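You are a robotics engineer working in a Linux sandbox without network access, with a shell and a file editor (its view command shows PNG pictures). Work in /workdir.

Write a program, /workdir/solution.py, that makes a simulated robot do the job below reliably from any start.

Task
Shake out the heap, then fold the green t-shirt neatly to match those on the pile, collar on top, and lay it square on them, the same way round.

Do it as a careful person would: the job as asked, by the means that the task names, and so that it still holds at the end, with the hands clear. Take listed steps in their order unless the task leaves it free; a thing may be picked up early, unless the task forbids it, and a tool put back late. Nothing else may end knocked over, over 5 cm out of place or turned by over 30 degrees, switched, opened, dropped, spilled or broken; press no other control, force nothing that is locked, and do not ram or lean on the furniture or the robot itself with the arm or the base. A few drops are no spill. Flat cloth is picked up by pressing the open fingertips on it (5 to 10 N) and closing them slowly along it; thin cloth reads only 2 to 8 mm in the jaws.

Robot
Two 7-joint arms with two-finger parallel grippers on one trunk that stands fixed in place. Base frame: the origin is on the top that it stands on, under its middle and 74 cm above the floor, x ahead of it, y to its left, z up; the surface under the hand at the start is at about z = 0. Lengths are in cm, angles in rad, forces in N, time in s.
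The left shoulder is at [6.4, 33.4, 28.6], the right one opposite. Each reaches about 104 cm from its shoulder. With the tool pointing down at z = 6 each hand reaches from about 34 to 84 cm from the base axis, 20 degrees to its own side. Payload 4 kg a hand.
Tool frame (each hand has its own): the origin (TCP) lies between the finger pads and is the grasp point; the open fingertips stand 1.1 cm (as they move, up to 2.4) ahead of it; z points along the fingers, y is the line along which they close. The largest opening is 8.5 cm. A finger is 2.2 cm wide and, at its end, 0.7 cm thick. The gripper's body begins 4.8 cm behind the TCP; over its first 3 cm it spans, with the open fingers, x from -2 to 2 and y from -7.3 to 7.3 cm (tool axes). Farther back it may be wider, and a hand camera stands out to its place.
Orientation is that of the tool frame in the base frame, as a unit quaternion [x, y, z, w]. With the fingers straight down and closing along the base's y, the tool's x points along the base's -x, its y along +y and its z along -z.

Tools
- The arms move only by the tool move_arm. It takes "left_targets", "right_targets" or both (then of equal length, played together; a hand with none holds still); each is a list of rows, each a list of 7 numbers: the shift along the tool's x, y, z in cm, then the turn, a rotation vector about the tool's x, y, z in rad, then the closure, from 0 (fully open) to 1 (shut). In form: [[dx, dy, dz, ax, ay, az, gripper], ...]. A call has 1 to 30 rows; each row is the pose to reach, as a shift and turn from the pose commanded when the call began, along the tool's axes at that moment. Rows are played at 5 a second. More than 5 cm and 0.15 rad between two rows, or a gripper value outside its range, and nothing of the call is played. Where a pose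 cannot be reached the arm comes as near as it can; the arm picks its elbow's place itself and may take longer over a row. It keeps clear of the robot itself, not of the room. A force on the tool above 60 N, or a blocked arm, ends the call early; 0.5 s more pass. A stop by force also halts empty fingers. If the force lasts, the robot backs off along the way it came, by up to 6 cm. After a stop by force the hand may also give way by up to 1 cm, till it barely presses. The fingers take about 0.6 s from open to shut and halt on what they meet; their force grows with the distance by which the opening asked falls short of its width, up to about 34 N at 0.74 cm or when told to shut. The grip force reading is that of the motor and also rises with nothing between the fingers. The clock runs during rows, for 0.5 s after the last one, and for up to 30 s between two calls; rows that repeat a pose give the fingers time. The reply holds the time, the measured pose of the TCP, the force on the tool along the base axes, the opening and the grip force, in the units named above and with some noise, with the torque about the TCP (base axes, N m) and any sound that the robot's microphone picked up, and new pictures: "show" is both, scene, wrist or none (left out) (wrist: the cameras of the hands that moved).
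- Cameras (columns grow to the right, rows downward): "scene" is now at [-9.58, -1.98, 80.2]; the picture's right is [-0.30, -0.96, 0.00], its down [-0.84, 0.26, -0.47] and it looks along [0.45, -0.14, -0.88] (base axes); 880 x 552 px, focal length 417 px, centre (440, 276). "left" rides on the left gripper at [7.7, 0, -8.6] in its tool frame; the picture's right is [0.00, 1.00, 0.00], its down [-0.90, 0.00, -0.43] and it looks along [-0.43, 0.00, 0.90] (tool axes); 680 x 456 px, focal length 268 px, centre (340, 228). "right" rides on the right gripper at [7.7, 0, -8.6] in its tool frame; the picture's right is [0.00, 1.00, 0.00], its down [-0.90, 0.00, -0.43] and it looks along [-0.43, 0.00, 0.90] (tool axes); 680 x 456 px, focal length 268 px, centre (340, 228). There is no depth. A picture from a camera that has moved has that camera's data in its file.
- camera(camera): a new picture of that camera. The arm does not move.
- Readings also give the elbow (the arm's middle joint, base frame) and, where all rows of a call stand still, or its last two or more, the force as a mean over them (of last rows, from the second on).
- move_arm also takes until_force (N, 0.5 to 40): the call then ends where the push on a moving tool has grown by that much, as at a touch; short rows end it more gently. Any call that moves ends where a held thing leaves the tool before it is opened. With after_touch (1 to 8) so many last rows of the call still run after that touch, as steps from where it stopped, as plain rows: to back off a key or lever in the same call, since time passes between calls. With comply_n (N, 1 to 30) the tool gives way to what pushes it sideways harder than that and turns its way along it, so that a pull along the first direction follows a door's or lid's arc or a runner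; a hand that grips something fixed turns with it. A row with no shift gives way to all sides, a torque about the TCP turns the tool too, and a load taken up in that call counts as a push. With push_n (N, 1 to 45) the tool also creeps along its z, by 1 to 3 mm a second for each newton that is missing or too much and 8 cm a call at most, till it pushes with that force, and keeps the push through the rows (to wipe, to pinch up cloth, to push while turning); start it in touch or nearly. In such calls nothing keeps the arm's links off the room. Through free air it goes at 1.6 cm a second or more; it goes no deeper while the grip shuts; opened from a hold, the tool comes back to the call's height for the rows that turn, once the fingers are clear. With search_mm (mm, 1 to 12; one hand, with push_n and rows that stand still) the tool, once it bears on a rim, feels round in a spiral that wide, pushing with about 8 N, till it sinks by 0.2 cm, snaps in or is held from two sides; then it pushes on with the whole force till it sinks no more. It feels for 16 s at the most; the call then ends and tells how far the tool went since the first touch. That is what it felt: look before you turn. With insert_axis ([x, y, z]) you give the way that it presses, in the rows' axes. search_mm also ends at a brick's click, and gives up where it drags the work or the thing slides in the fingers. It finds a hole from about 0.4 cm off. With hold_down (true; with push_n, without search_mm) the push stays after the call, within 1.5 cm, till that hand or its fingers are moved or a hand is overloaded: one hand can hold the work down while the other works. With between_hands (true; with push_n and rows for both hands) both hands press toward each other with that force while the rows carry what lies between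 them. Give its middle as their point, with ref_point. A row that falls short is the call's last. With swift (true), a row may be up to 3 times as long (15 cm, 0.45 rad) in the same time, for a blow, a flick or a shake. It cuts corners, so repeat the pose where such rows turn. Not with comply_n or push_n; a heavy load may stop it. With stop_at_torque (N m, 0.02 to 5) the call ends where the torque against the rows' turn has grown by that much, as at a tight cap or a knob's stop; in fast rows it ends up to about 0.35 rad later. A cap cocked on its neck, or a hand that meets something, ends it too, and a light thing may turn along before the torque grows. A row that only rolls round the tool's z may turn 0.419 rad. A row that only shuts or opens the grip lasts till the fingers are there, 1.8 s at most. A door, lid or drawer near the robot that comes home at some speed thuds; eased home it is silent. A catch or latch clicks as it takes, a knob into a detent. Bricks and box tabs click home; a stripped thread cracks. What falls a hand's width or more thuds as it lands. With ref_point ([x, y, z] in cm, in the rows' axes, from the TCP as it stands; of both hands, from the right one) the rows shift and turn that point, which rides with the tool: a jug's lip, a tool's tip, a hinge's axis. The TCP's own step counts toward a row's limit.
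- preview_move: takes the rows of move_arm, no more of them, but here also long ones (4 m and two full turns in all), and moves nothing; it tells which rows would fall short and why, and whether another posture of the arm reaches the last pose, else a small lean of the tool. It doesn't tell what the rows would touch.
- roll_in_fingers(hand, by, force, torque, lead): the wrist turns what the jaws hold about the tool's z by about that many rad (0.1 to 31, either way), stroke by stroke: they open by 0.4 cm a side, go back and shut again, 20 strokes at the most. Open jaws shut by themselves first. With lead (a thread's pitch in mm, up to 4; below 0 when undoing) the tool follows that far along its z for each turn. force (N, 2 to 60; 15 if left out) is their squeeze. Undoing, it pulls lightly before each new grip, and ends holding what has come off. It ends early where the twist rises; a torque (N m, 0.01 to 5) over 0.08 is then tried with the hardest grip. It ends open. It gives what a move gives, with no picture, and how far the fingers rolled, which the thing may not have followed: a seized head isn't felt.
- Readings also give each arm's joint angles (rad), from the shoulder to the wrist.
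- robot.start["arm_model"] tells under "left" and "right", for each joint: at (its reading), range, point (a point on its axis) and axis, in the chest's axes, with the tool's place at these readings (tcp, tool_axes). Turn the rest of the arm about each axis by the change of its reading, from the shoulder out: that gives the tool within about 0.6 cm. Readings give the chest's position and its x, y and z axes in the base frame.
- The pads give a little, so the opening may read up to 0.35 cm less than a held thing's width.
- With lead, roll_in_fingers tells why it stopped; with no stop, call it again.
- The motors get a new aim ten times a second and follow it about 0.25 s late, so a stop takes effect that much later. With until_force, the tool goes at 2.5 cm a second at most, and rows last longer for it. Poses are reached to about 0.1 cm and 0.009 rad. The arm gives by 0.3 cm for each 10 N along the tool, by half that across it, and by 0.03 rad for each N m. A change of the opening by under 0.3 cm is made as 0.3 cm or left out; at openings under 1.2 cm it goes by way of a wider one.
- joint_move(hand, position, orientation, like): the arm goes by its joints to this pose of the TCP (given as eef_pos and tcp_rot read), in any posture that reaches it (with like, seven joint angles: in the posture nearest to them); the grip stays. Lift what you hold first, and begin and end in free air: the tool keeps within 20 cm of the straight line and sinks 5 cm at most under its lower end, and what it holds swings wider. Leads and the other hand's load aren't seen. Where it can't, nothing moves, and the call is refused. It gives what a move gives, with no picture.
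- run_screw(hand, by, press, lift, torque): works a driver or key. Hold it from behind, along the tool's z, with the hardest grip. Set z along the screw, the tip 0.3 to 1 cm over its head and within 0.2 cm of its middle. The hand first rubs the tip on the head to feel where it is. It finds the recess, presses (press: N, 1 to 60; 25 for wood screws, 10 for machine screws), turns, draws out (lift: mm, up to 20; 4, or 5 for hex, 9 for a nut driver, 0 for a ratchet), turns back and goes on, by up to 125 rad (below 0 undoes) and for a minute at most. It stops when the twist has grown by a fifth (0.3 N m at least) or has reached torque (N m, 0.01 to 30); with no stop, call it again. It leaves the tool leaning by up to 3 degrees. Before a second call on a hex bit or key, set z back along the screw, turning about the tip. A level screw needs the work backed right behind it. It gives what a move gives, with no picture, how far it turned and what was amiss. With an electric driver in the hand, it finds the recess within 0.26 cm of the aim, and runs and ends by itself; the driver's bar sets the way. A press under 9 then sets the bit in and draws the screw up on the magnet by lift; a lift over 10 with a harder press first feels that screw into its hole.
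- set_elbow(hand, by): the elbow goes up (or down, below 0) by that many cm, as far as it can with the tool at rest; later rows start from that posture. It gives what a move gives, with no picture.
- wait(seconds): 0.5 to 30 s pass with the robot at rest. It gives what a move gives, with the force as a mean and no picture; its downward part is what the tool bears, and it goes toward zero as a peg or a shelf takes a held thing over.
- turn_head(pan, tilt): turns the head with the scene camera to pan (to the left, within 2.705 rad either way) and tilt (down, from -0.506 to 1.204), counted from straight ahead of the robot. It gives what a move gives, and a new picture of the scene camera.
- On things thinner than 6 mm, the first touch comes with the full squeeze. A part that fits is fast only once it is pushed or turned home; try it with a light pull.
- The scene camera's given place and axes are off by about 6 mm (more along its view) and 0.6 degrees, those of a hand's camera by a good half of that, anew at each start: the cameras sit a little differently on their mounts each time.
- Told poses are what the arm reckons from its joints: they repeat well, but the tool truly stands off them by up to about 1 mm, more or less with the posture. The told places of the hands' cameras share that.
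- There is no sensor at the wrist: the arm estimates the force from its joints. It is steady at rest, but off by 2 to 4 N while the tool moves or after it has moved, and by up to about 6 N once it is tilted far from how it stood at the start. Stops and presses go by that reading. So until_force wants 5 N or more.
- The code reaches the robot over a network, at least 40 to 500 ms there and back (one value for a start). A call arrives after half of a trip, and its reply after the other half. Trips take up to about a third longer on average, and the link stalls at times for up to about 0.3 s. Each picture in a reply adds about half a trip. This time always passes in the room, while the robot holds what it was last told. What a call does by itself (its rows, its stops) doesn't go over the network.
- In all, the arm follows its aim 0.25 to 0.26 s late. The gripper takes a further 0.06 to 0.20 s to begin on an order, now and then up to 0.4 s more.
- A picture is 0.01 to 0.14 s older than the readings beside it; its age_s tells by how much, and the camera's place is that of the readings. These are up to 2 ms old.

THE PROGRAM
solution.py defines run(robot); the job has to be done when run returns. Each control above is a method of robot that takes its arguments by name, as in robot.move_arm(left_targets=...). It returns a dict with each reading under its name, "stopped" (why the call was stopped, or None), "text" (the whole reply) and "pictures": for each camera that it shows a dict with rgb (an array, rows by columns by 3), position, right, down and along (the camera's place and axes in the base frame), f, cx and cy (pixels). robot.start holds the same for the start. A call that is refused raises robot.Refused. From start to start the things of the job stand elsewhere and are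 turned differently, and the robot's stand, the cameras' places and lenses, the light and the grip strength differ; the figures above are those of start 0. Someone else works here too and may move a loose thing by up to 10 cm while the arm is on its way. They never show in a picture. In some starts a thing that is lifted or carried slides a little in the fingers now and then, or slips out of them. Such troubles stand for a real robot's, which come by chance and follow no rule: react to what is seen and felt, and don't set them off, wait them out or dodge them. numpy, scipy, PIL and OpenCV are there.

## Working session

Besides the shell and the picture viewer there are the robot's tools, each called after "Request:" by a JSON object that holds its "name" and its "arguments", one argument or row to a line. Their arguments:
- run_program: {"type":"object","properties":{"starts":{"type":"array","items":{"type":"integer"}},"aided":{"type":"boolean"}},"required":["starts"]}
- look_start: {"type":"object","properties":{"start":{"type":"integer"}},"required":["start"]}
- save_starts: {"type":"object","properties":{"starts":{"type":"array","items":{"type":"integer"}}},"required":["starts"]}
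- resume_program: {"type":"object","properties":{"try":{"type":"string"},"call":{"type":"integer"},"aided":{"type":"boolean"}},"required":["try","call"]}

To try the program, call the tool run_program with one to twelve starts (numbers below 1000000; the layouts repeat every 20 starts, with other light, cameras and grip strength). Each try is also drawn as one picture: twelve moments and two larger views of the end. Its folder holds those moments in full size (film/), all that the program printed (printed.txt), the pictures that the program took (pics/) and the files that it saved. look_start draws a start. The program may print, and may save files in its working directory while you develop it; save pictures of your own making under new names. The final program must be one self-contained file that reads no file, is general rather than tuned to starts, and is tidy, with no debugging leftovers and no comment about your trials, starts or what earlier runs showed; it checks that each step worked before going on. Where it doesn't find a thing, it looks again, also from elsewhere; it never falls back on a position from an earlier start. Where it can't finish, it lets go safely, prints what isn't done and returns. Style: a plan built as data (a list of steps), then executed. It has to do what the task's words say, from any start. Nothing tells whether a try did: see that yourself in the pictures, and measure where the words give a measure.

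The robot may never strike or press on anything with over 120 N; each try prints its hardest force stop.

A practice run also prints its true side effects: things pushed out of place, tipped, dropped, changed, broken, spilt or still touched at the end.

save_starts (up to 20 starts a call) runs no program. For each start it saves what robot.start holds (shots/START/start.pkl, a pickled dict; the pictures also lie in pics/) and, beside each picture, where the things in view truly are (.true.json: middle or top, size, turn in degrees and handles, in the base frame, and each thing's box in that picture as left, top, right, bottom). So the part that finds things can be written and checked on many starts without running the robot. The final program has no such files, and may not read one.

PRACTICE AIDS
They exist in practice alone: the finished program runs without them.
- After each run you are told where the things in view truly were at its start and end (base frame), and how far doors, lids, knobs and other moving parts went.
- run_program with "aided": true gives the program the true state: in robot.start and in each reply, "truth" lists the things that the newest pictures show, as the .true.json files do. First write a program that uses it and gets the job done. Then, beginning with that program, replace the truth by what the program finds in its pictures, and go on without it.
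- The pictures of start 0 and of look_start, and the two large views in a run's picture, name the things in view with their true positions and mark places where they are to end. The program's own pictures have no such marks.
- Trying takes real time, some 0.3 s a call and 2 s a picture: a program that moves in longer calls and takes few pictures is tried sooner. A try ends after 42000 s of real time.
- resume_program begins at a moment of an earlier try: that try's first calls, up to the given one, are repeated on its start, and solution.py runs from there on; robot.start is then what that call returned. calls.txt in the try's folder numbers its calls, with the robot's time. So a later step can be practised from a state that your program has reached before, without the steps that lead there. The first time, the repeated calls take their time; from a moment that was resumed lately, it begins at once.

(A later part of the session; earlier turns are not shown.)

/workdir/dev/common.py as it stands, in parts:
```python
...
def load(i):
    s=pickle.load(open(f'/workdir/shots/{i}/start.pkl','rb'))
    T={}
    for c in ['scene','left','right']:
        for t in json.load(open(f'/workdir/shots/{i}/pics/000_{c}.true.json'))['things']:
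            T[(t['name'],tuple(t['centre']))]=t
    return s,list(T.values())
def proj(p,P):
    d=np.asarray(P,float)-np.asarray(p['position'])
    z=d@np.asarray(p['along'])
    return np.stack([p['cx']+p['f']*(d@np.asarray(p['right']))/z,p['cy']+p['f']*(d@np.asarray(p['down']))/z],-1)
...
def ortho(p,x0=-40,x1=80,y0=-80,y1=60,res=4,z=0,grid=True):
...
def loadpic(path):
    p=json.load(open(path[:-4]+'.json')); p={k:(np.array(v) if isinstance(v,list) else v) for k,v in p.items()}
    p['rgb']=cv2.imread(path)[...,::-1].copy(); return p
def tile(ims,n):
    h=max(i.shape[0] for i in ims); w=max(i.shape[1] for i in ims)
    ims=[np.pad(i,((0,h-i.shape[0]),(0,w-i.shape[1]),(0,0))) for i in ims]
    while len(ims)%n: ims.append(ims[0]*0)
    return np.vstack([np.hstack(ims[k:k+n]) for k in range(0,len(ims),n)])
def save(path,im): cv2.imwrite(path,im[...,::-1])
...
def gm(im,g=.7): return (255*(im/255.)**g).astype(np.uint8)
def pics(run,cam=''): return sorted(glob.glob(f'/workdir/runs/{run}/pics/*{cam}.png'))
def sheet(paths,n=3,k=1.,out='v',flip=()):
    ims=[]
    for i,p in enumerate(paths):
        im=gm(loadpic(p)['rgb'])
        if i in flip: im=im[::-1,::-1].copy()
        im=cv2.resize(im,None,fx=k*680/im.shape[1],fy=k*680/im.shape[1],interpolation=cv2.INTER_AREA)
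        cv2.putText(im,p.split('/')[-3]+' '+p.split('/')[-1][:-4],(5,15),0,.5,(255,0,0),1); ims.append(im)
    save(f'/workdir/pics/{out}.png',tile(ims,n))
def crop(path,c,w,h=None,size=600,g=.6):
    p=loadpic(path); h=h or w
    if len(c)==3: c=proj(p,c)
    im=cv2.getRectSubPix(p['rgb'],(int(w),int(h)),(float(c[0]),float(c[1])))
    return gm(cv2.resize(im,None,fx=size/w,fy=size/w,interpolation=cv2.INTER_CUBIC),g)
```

View /workdir/pics/a.png

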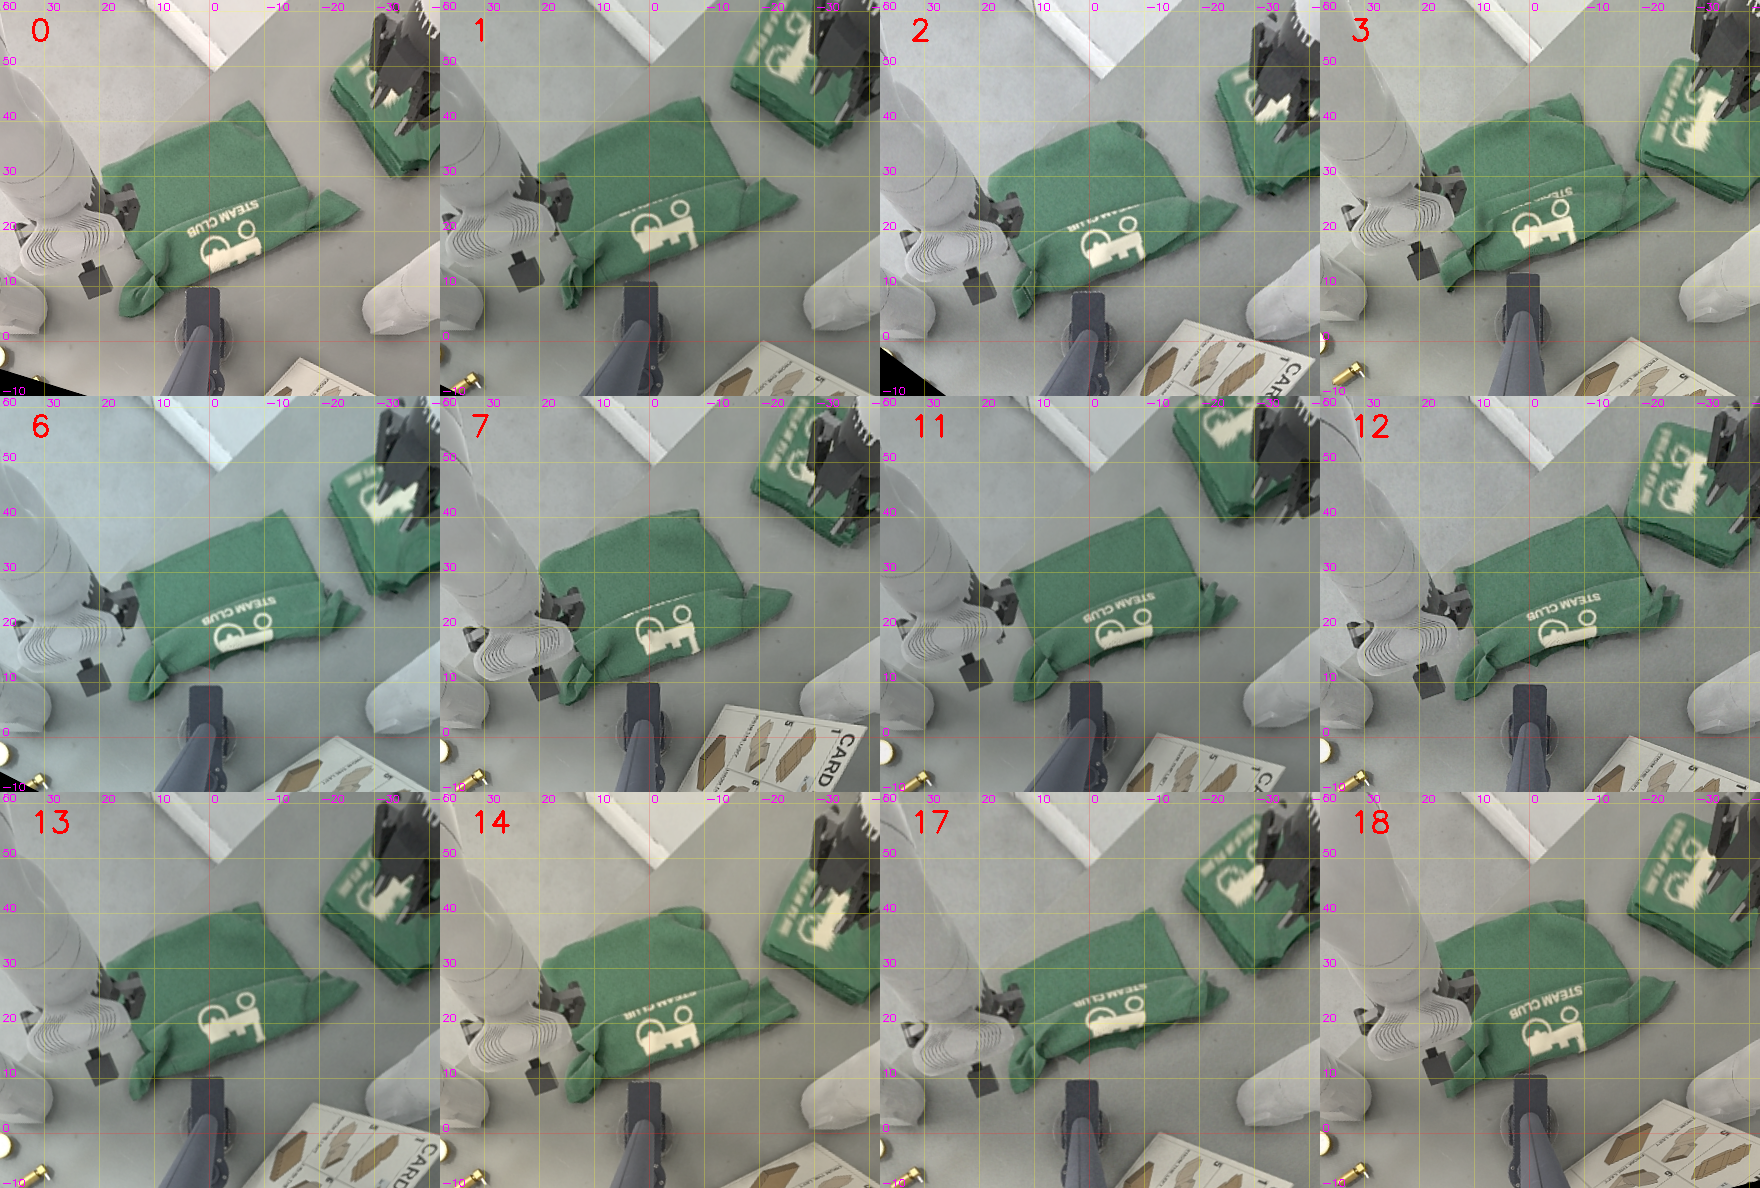

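View /workdir/pics/b.png

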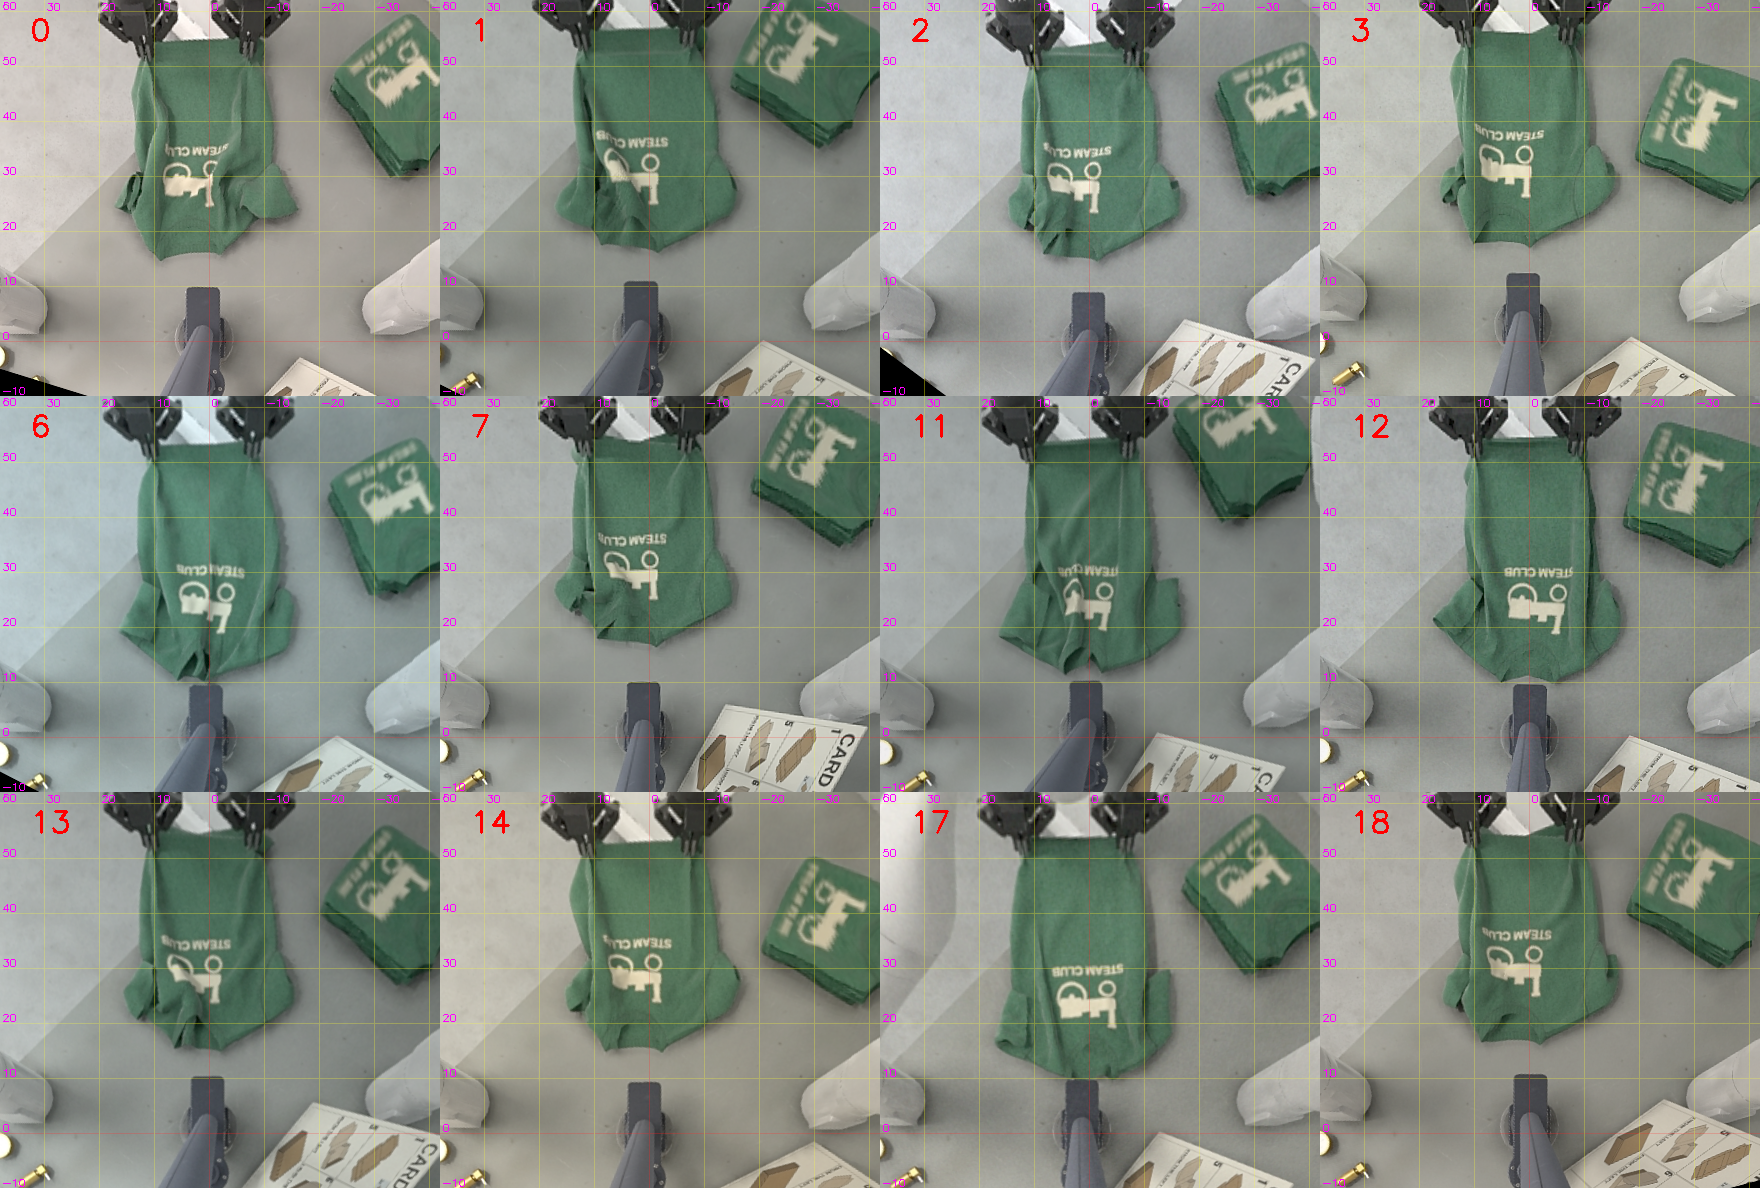

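View /workdir/pics/d.png

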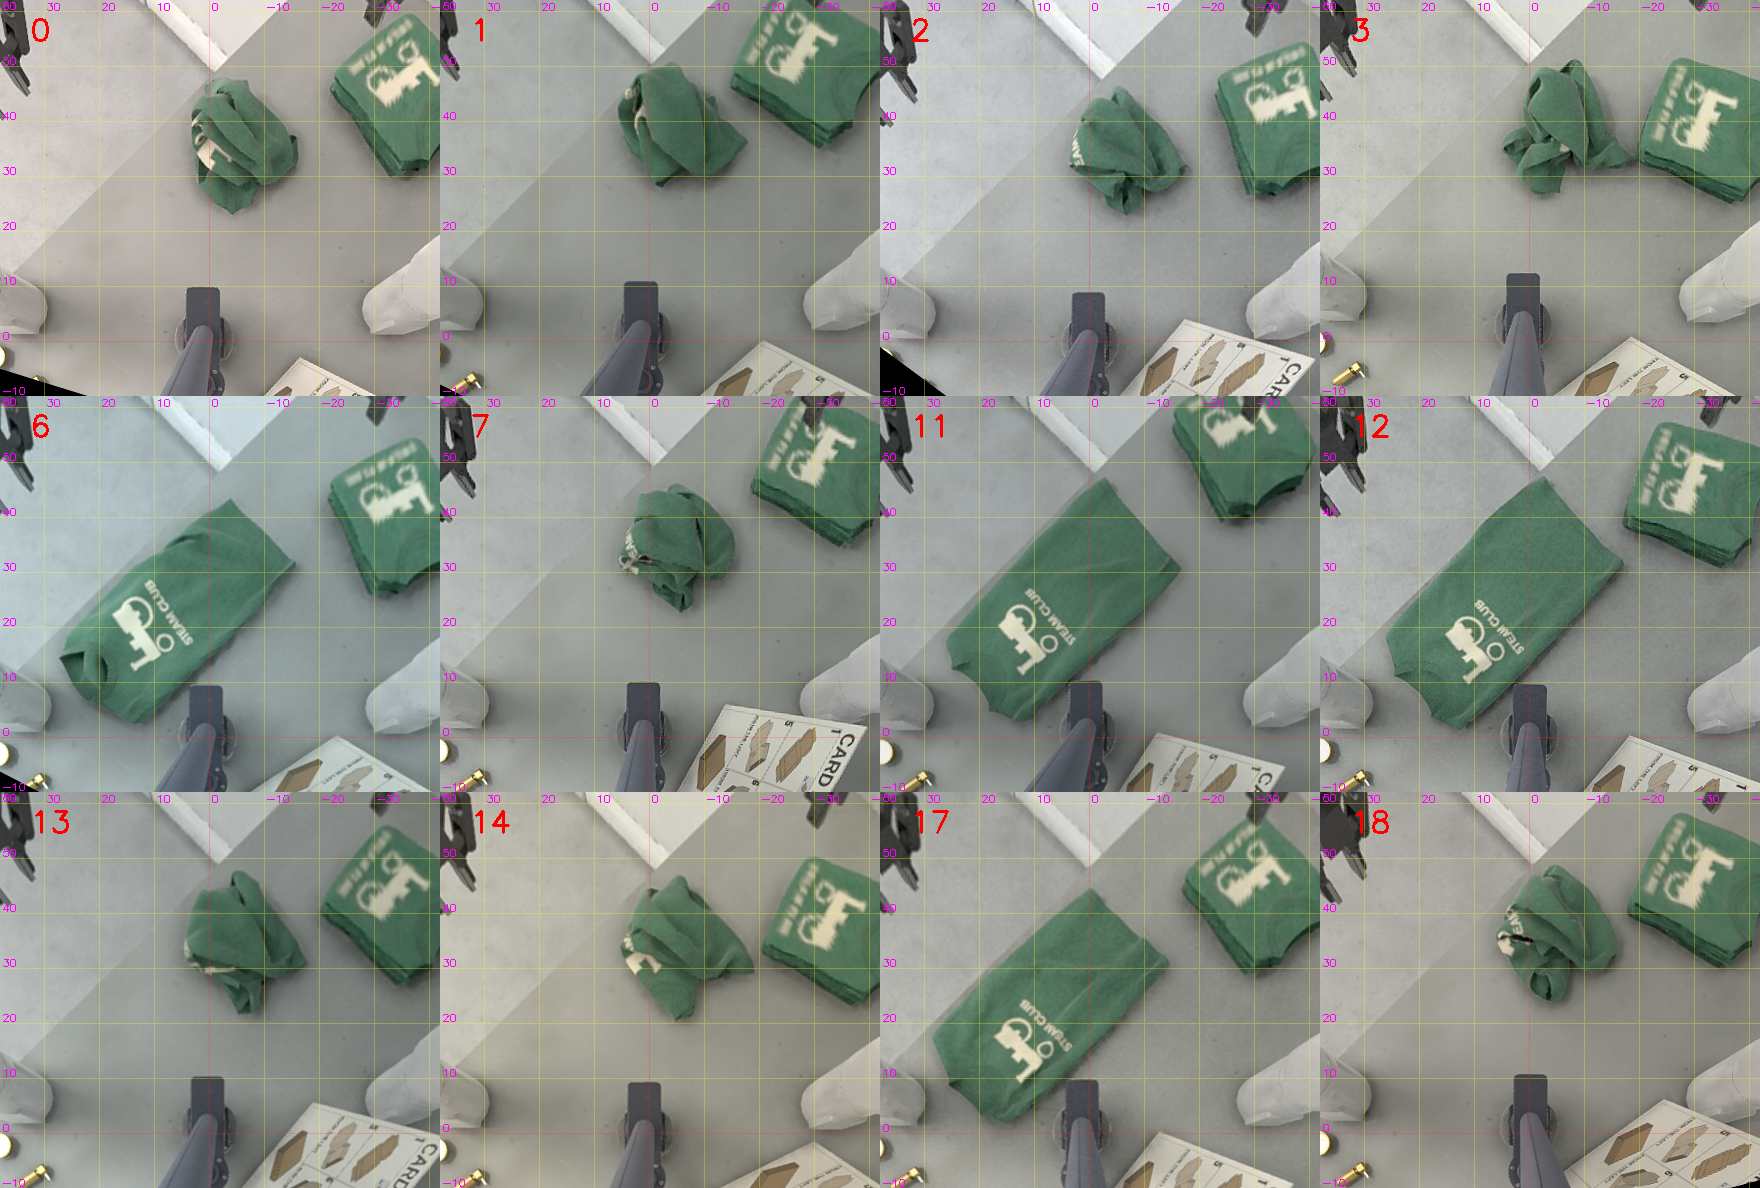

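```bash
cd /workdir/runs; for s in 0 1 2 3 6 7 11 12 13 14 17 18; do echo "== $s"; grep -A3 -E "^\[(G2 shut|lay2|G3 shut|lift3)" 005_start$s/log.txt | grep -vE "^--|^\[(lift2|release|layA)" | sed -E 's/ q=.*//; s/stop=None//; s/real=[0-9]+//' | tr -d '\n' | sed 's/\[G3/\n[G3/; s/\[lay2/\n[lay2/; s/\[lift3/\n[lift3/' | tr -s ' ' | grep -v "^\[lift3"; done | cut -c1-300; cd ../dev; python3 - <<'E'
from common import *
ims=[]
for s in [0,1,3,6,11,12,17,18]:
    ps=[p for p in pics(f'005_start{s}','left')]
    sc=pics(f'005_start{s}','scene'); n=int(sc[5][-13:-10])
    ims.append(f'/workdir/runs/005_start{s}/pics/{n+1:03d}_left.png')
sheet(ims,4,.7,'a')
E
```

```text
== 0
[G2 shut] t=41.2 left p=[28.27, 9.13, 2.65] F=[2.1, -2.4, 8.3] w=0.38 g=5.2 right p=[35.9, -6.94, 2.65] F=[-0.2, 0.1, 7.4] w=0.29 g=33.7 T [21.9, -2.3, 1.0] [[42.5, -7.6, 0.2], [30.8, 16.8, 0.3], [5.6, 14.7, 0.8], [23.9, -26.1, 0.9]] [18.8, -2.3, 0.2] 0.58
[lay2] t=50.7 left p=[49.74, 10.12, 5.01] F=[0.4, -0.8, 0.0] w=0.38 g=4.1 right p=[50.42, -7.46, 5.01] F=[-2.2, 1.7, 0.4] w=0.26 g=34.3 T [34.6, 1.6, 1.1] [[54.7, -7.7, 0.2], [52.5, 9.6, -5.9], [24.7, 14.9, 0.9], [23.6, -14.9, 0.9]] [16.1, 2.7, 0.2] 0.63
[G3 shut] t=58.8 left p=[15.45, -8.97, 2.44] F=[1.1, -1.3, 0.1] w=0.0 g=27.3 T [34.1, 0.9, -0.2] [[54.7, -7.7, 0.2], [42.6, 4.1, -16.8], [24.8, 15.0, 0.9], [23.6, -14.9, 0.9]] [16.2, 2.8, 0.2] 0.55
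== 1
[G2 shut] t=40.3 left p=[28.42, 8.87, 2.64] F=[0.4, -2.3, 6.3] w=0.35 g=38.9 right p=[35.76, -6.94, 2.64] F=[-0.4, 1.2, 8.2] w=0.29 g=39.3 T [22.4, -1.8, 1.1] [[41.7, -9.0, 0.5], [29.6, 16.8, 0.4], [6.2, 12.9, 0.7], [23.9, -26.0, 0.8]] [17.9, -2.3, 0.2] 0.57
[lay2] t=50.8 left p=[49.59, 10.16, 5.05] F=[-0.3, -6.7, 0.1] w=0.35 g=38.5 right p=[50.23, -7.64, 5.07] F=[0.2, 5.4, -0.1] w=0.29 g=38.5 T [34.8, 1.0, 1.1] [[52.5, -10.2, 0.2], [53.5, 10.4, -6.0], [19.7, 10.1, 1.1], [28.3, -14.5, 0.8]] [16.1, 2.4, 1.1] 0.65
[G3 shut] t=60.5 left p=[15.37, -8.92, 2.38] F=[0.0, 0.2, 2.2] w=0.0 g=32.0 T [34.4, 0.0, -0.4] [[52.2, -11.7, 0.2], [43.4, 4.5, -17.5], [20.8, 10.2, 2.0], [28.3, -14.5, 0.8]] [16.3, 2.4, 1.1] 0.57
== 2
[G2 shut] t=38.6 left p=[28.3, 8.98, 2.64] F=[-2.4, -1.8, 9.9] w=0.53 g=6.2 right p=[35.83, -7.02, 2.72] F=[0.3, -1.4, 11.1] w=0.67 g=7.5 T [22.5, -1.5, 1.2] [[39.5, -8.8, 1.3], [31.4, 17.9, -1.8], [6.7, 12.1, 0.4], [24.8, -24.3, 0.1]] [18.0, -2.5, 0.2] 0.57
[lay2] t=47.5 left p=[49.69, 10.08, 4.92] F=[-0.8, -2.7, 1.6] w=0.48 g=4.4 right p=[50.33, -7.4, 4.99] F=[-2.9, 3.0, 1.6] w=0.6 g=5.3 T [35.5, 1.6, 0.9] [[52.8, -10.5, 1.4], [54.5, 11.1, -7.1], [22.1, 12.5, 0.5], [27.2, -13.9, 0.1]] [16.2, 3.9, 0.2] 0.63
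[G3 shut] t=54.9 left p=[15.35, -8.83, 2.39] F=[-2.2, -1.2, 2.5] w=0.0 g=20.9 T [34.9, 0.7, -0.6] [[52.7, -10.7, 1.4], [43.1, 4.5, -18.8], [22.5, 12.6, 0.5], [27.2, -13.9, 0.1]] [16.5, 4.1, 0.5] 0.55
== 3
[G2 shut] t=40.2 left p=[28.19, 9.08, 2.65] F=[0.1, -0.4, 7.4] w=0.54 g=2.4 right p=[35.93, -7.0, 2.63] F=[-1.1, 1.2, 8.9] w=0.71 g=3.9 T [22.7, -1.6, 1.2] [[42.1, -7.8, 0.2], [30.4, 17.9, -0.4], [8.3, 12.9, 0.7], [22.9, -25.6, 0.1]] [19.6, -2.1, 0.2] 0.59
[lay2] t=49.4 left p=[49.78, 10.15, 5.09] F=[-1.2, -1.1, -0.2] w=0.31 g=20.5 right p=[50.39, -7.45, 4.94] F=[-1.0, 1.7, -1.5] w=0.37 g=20.9 T [35.3, 1.5, 0.8] [[55.1, -10.9, 0.2], [53.9, 9.6, -6.5], [23.3, 13.7, 0.9], [27.7, -15.1, 0.1]] [15.9, 4.2, 0.2] 0.65
[G3 shut] t=57.1 left p=[15.27, -8.9, 2.4] F=[-1.0, -0.2, 2.3] w=0.0 g=16.3 T [34.7, 0.7, -0.7] [[55.1, -11.0, 0.3], [42.7, 3.3, -18.6], [23.3, 13.7, 1.0], [27.7, -15.1, 0.1]] [16.2, 4.5, 0.2] 0.55
== 6
[G2 shut] t=42.3 left p=[28.32, 8.9, 2.62] F=[1.7, -4.4, 7.4] w=0.36 g=29.0 right p=[35.89, -7.02, 2.64] F=[-1.3, 2.1, 7.7] w=0.41 g=5.4 T [22.0, -4.5, 1.1] [[41.5, -11.6, 0.2], [30.1, 13.1, 1.2], [8.2, 13.3, 0.8], [23.3, -25.8, 0.1]] [15.8, -5.3, 0.2] 0.5
[lay2] t=52.8 left p=[49.77, 10.03, 5.05] F=[-0.9, -3.4, 0.4] w=0.36 g=28.5 right p=[50.29, -7.47, 4.94] F=[-0.4, 3.2, 0.6] w=0.32 g=3.3 T [30.3, 1.1, 1.2] [[49.5, -3.3, 0.2], [53.1, 11.1, -0.5], [18.3, 11.1, 1.4], [20.9, -11.2, 0.1]] [11.3, 2.2, 1.1] 0.69
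[G3 shut] t=63.3 left p=[15.33, -8.99, 2.63] F=[1.1, -1.4, 6.0] w=0.27 g=28.7 T [29.9, 0.6, 0.3] [[49.5, -3.4, 0.2], [44.3, 5.3, -13.5], [18.3, 11.1, 1.4], [20.9, -11.1, 0.1]] [11.3, 1.5, 1.0] 0.61
== 7
[G2 shut] t=35.0 left p=[28.23, 9.2, 2.62] F=[0.1, 0.1, 8.0] w=0.36 g=41.1 right p=[35.98, -7.06, 2.84] F=[0.4, 0.1, 11.7] w=0.32 g=41.0 T [22.5, -1.8, 1.1] [[40.2, -9.1, 0.6], [30.2, 17.3, 0.1], [6.7, 14.3, 0.5], [24.6, -24.8, 0.1]] [18.2, -2.9, 0.2] 0.58
[lay2] t=44.4 left p=[49.84, 10.16, 5.07] F=[-0.7, -0.1, 0.3] w=0.32 g=40.8 right p=[50.38, -7.5, 5.01] F=[0.3, 1.2, -0.7] w=0.32 g=41.1 T [36.0, 1.3, 0.9] [[50.1, -9.6, 0.1], [55.1, 13.2, -5.0], [22.8, 13.2, 1.5], [27.3, -11.9, 0.1]] [17.0, 3.1, 0.5] 0.64
[G3 shut] t=52.2 left p=[15.44, -8.94, 2.38] F=[-0.1, 0.1, 0.2] w=0.0 g=29.2 T [35.2, 0.4, -0.6] [[50.1, -9.6, 0.1], [43.6, 3.9, -18.9], [22.8, 13.1, 1.3], [27.3, -11.9, 0.1]] [17.1, 3.1, 0.5] 0.54
== 11
[G2 shut] t=36.7 left p=[28.27, 8.94, 2.59] F=[-0.7, -1.6, 9.4] w=0.2 g=35.0 right p=[35.83, -7.02, 2.66] F=[0.9, 2.9, 8.6] w=0.56 g=7.4 T [22.1, -5.0, 1.1] [[41.2, -11.8, 0.2], [29.8, 12.9, 1.4], [8.0, 12.7, 0.1], [23.8, -26.6, 1.1]] [15.7, -5.5, 0.4] 0.5
[lay2] t=45.5 left p=[49.56, 10.03, 4.81] F=[-0.8, -1.8, 0.7] w=0.2 g=35.0 right p=[50.26, -7.3, 4.87] F=[0.3, 0.7, 0.5] w=0.24 g=35.1 T [31.0, -0.8, 0.8] [[51.8, -4.9, 0.2], [52.4, 8.5, -1.0], [16.7, 10.7, 0.9], [21.9, -14.4, 0.4]] [13.9, 0.1, 0.2] 0.68
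[G3 shut] t=57.1 left p=[15.23, -9.02, 2.61] F=[0.4, -0.1, 9.4] w=0.44 g=10.1 T [30.8, -1.1, 0.3] [[51.8, -4.9, 0.1], [44.3, 3.9, -12.3], [16.8, 10.7, 0.8], [21.9, -14.4, 0.5]] [13.1, -0.7, 0.9] 0.62
== 12
[G2 shut] t=42.5 left p=[28.31, 8.97, 2.65] F=[0.1, -2.6, 5.7] w=0.27 g=9.6 right p=[35.9, -6.97, 2.66] F=[-2.5, 1.3, 5.7] w=0.48 g=9.8 T [22.5, -4.9, 1.2] [[41.8, -11.8, 0.2], [29.4, 12.8, 1.2], [8.4, 12.9, 0.6], [24.5, -24.9, 0.1]] [16.3, -5.6, 0.2] 0.49
[lay2] t=52.2 left p=[49.63, 10.14, 5.05] F=[-0.8, -4.7, -1.2] w=0.27 g=8.7 right p=[50.15, -7.46, 4.98] F=[-0.8, 1.2, 0.4] w=0.44 g=9.2 T [30.9, -0.4, 1.0] [[51.0, -6.6, 0.1], [52.0, 10.2, -1.0], [19.2, 14.1, 1.7], [23.0, -13.1, 0.1]] [11.4, 0.3, 0.2] 0.69
[G3 shut] t=65.0 left p=[15.39, -9.13, 2.68] F=[-1.0, 1.3, 4.5] w=0.44 g=9.6 T [30.7, -1.0, 0.2] [[51.1, -6.6, 0.1], [44.7, 3.8, -12.8], [19.1, 13.9, 1.7], [23.0, -13.0, 0.1]] [11.5, -0.8, 0.2] 0.62
== 13
[G2 shut] t=41.1 left p=[28.36, 9.05, 2.64] F=[-0.2, -1.6, 7.0] w=0.35 g=30.3 right p=[35.85, -7.05, 2.72] F=[-0.8, 0.2, 10.9] w=0.64 g=6.0 T [22.5, -1.8, 1.2] [[40.0, -9.9, 0.2], [28.9, 17.0, 0.6], [7.0, 13.1, 0.4], [25.2, -25.5, 0.7]] [18.0, -2.9, 0.2] 0.55
[lay2] t=51.1 left p=[49.71, 10.18, 5.06] F=[-2.2, 0.7, 0.3] w=0.35 g=31.1 right p=[50.26, -7.44, 4.91] F=[-0.2, 1.8, 0.7] w=0.4 g=31.0 T [34.5, 1.6, 1.0] [[52.3, -11.7, 0.2], [54.0, 10.7, -5.8], [21.1, 13.5, 0.2], [26.9, -11.8, 0.6]] [15.0, 2.8, 1.2] 0.64
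[G3 shut] t=59.6 left p=[15.33, -8.92, 2.38] F=[0.5, 1.1, 1.3] w=0.0 g=24.5 T [33.7, 0.8, -0.4] [[52.3, -11.9, 0.2], [41.6, 5.6, -18.0], [21.3, 13.5, 0.2], [26.9, -11.8, 0.6]] [15.2, 2.8, 1.5] 0.55
== 14
[G2 shut] t=43.0 left p=[28.3, 9.11, 2.62] F=[-0.8, -0.2, 8.6] w=0.39 g=10.9 right p=[35.89, -7.13, 2.67] F=[1.3, -0.7, 7.4] w=0.39 g=12.2 T [22.8, -2.0, 1.1] [[41.5, -9.7, 0.2], [30.1, 17.2, 0.2], [6.8, 13.3, 0.7], [21.6, -26.6, 0.6]] [20.3, -2.4, 0.2] 0.58
[lay2] t=52.7 left p=[49.59, 10.22, 4.94] F=[-1.8, 0.0, -0.8] w=0.36 g=11.4 right p=[50.33, -7.5, 4.92] F=[-1.1, -0.9, -0.9] w=0.36 g=12.7 T [35.5, 0.8, 0.9] [[55.0, -8.8, 0.2], [52.8, 10.1, -6.6], [22.9, 13.5, 1.9], [29.5, -14.8, 0.1]] [16.2, 2.5, 0.2] 0.65
[G3 shut] t=60.7 left p=[15.47, -8.92, 2.37] F=[0.1, -0.2, 0.2] w=0.0 g=28.9 T [34.9, 0.1, -0.6] [[55.3, -9.0, 0.2], [43.0, 4.3, -18.5], [23.0, 13.4, 2.0], [29.5, -14.8, 0.1]] [16.2, 2.6, 0.2] 0.56
== 17
[G2 shut] t=38.0 left p=[28.29, 9.02, 2.67] F=[2.2, -0.8, 8.9] w=0.44 g=4.2 right p=[35.8, -6.98, 2.66] F=[-0.4, 2.7, 7.5] w=0.61 g=5.3 T [22.4, -4.4, 1.4] [[40.4, -11.1, 0.2], [28.9, 13.2, 1.0], [8.7, 11.5, 0.1], [25.1, -26.0, 0.9]] [15.4, -4.2, 0.2] 0.47
[lay2] t=46.9 left p=[49.59, 10.23, 5.0] F=[-0.3, -3.6, 1.9] w=0.23 g=28.8 right p=[50.1, -7.48, 5.03] F=[0.1, 3.7, 3.0] w=0.36 g=29.4 T [29.8, -1.1, 0.8] [[51.8, -6.4, 0.2], [50.7, 8.2, -1.6], [15.4, 11.5, 1.8], [22.9, -11.2, 0.4]] [10.0, -2.6, 0.5] 0.72
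[G3 shut] t=55.1 left p=[15.42, -9.08, 2.73] F=[1.1, -2.4, 9.8] w=0.36 g=28.8 T [29.6, -1.4, 0.3] [[51.8, -6.4, 0.2], [43.3, 4.1, -11.2], [15.4, 11.6, 1.8], [22.9, -11.1, 0.4]] [10.1, -2.9, 0.5] 0.64
== 18
[G2 shut] t=39.6 left p=[28.28, 9.18, 2.64] F=[0.8, -0.8, 9.2] w=0.52 g=3.0 right p=[35.94, -7.13, 2.75] F=[-0.7, -1.2, 8.4] w=0.64 g=5.4 T [22.4, -1.8, 1.1] [[39.3, -10.0, 0.4], [32.0, 18.0, -0.9], [7.0, 14.1, 0.8], [25.5, -24.1, 0.7]] [19.0, -2.6, 0.2] 0.59
[lay2] t=48.9 left p=[49.62, 10.1, 4.93] F=[0.4, -1.2, -1.2] w=0.28 g=24.8 right p=[50.23, -7.39, 4.91] F=[-1.2, 0.3, -0.1] w=0.52 g=3.4 T [35.2, 1.5, 0.8] [[51.1, -7.4, 0.1], [53.0, 9.4, -6.5], [22.1, 13.6, 1.5], [29.1, -13.7, 0.6]] [16.1, 3.4, 0.2] 0.64
[G3 shut] t=56.4 left p=[15.25, -8.82, 2.4] F=[0.8, 0.1, 1.9] w=0.0 g=19.8 T [34.6, 0.8, -0.6] [[51.1, -7.4, 0.1], [43.0, 4.4, -18.7], [22.2, 13.6, 1.6], [29.1, -13.7, 0.6]] [16.3, 3.5, 0.2] 0.55
```

View /workdir/pics/a.png

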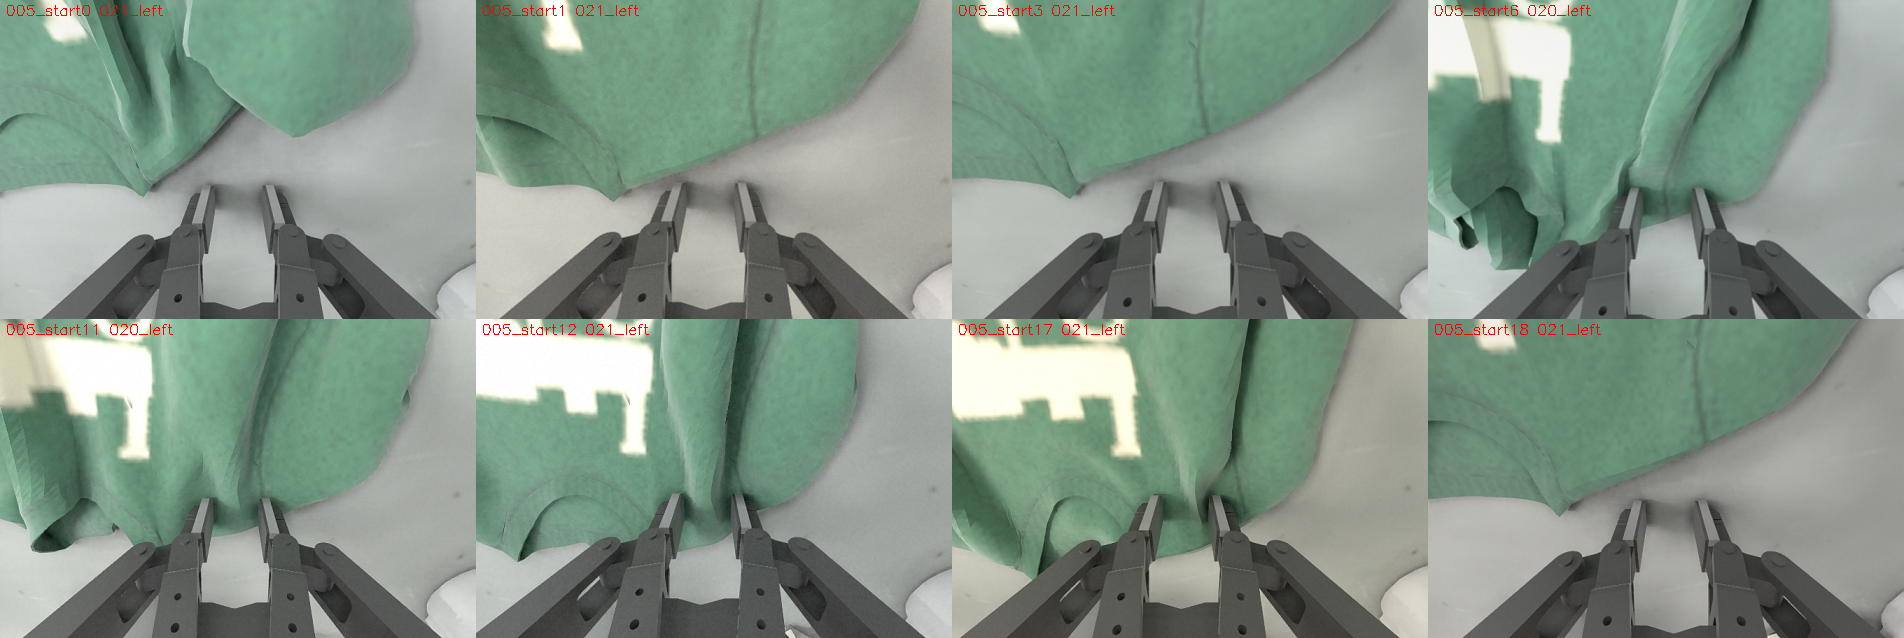

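View /workdir/pics/c.png

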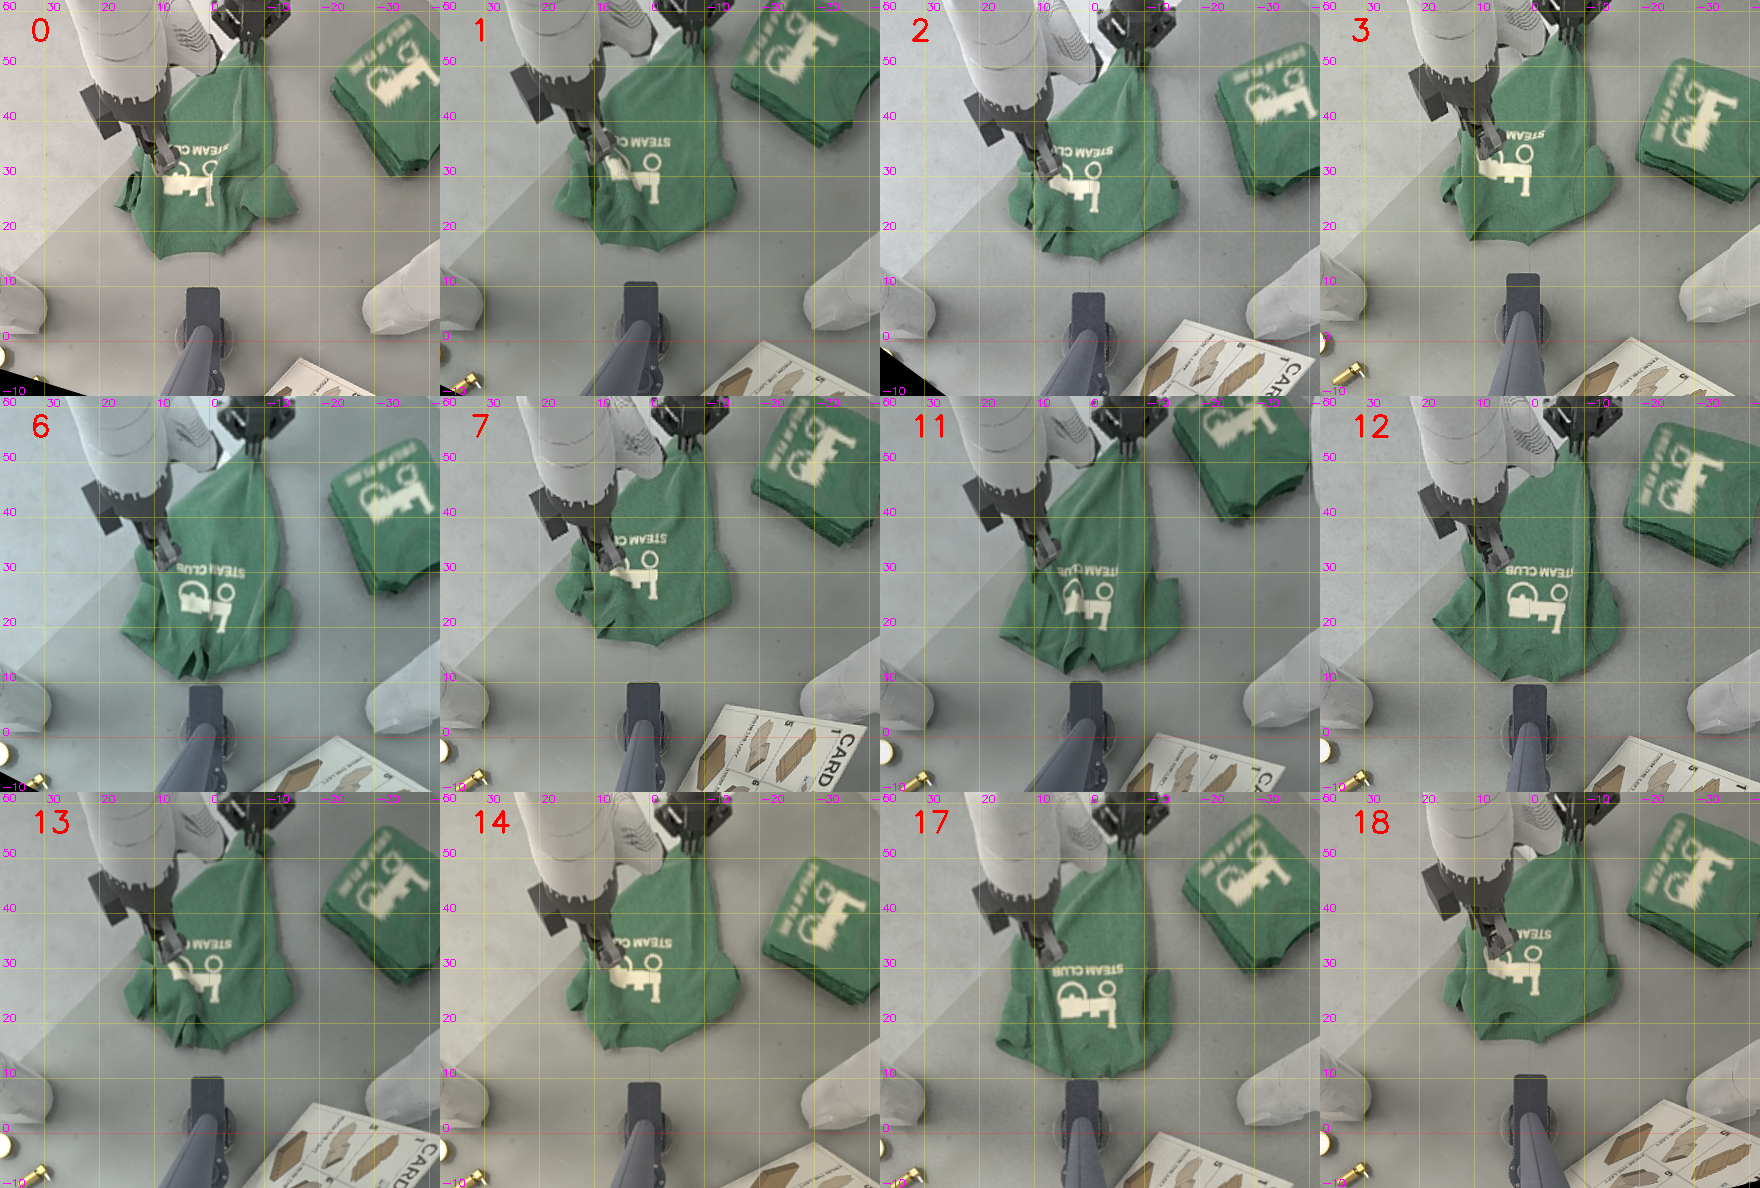

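```bash
cd /workdir/dev; python3 - <<'E'
from common import *
ims=[]
for s in [6,11,12,17]:
    sc=pics(f'005_start{s}','scene')
    idx=[6,7,8,10,-3 if s!=12 else -4,-1]
    for i in idx:
        P=loadpic(sc[i]); c=proj(P,[28,0,15] if i in (6,7,8,10) else [42,-30,10])
        ims.append(crop(sc[i],c,300 if i in (6,7,8,10) else 200,size=330,g=.7))
save('/workdir/pics/a.png',tile(ims,6))
ims=[]
for s in [6,11,12,17]:
    r=pics(f'005_start{s}','right')[-1]; P=loadpic(r); st,T=load(s); p=max((q for q in T if 'folded' in q['name']),key=lambda q:q['centre'][2]); c=p['centre']
    im=gm(ortho(P,c[0]-22,c[0]+22,c[1]-22,c[1]+22,11,7.5,False)); a=np.radians(p['yaw']); e=np.array([np.cos(a),np.sin(a)]); d=np.array([e[1],-e[0]])
    pts=np.array([e*i*9.45+d*j*11.45 for i,j in((1,1),(1,-1),(-1,-1),(-1,1))]); px=np.stack([(22-pts[:,1])*11,(22-pts[:,0])*11],1).astype(int)
    cv2.polylines(im,[px],True,(255,0,0),1); ims.append(im)
for s in [6,11,12,17]:
    P=loadpic(pics(f'005_start{s}','right')[0]); st,T=load(s);
    P=loadpic(pics(f'005_start{s}','scene')[0]);p=max((q for q in T if 'folded' in q['name']),key=lambda q:q['centre'][2]); c=p['centre']
    im=gm(ortho(P,c[0]-22,c[0]+22,c[1]-22,c[1]+22,11,6.2,False)); a=np.radians(p['yaw']); e=np.array([np.cos(a),np.sin(a)]); d=np.array([e[1],-e[0]])
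    pts=np.array([e*i*9.45+d*j*11.45 for i,j in((1,1),(1,-1),(-1,-1),(-1,1))]); px=np.stack([(22-pts[:,1])*11,(22-pts[:,0])*11],1).astype(int)
    cv2.polylines(im,[px],True,(255,0,0),1); ims.append(im)
save('/workdir/pics/b.png',tile(ims,4))
E
```

```text
(no output)
```

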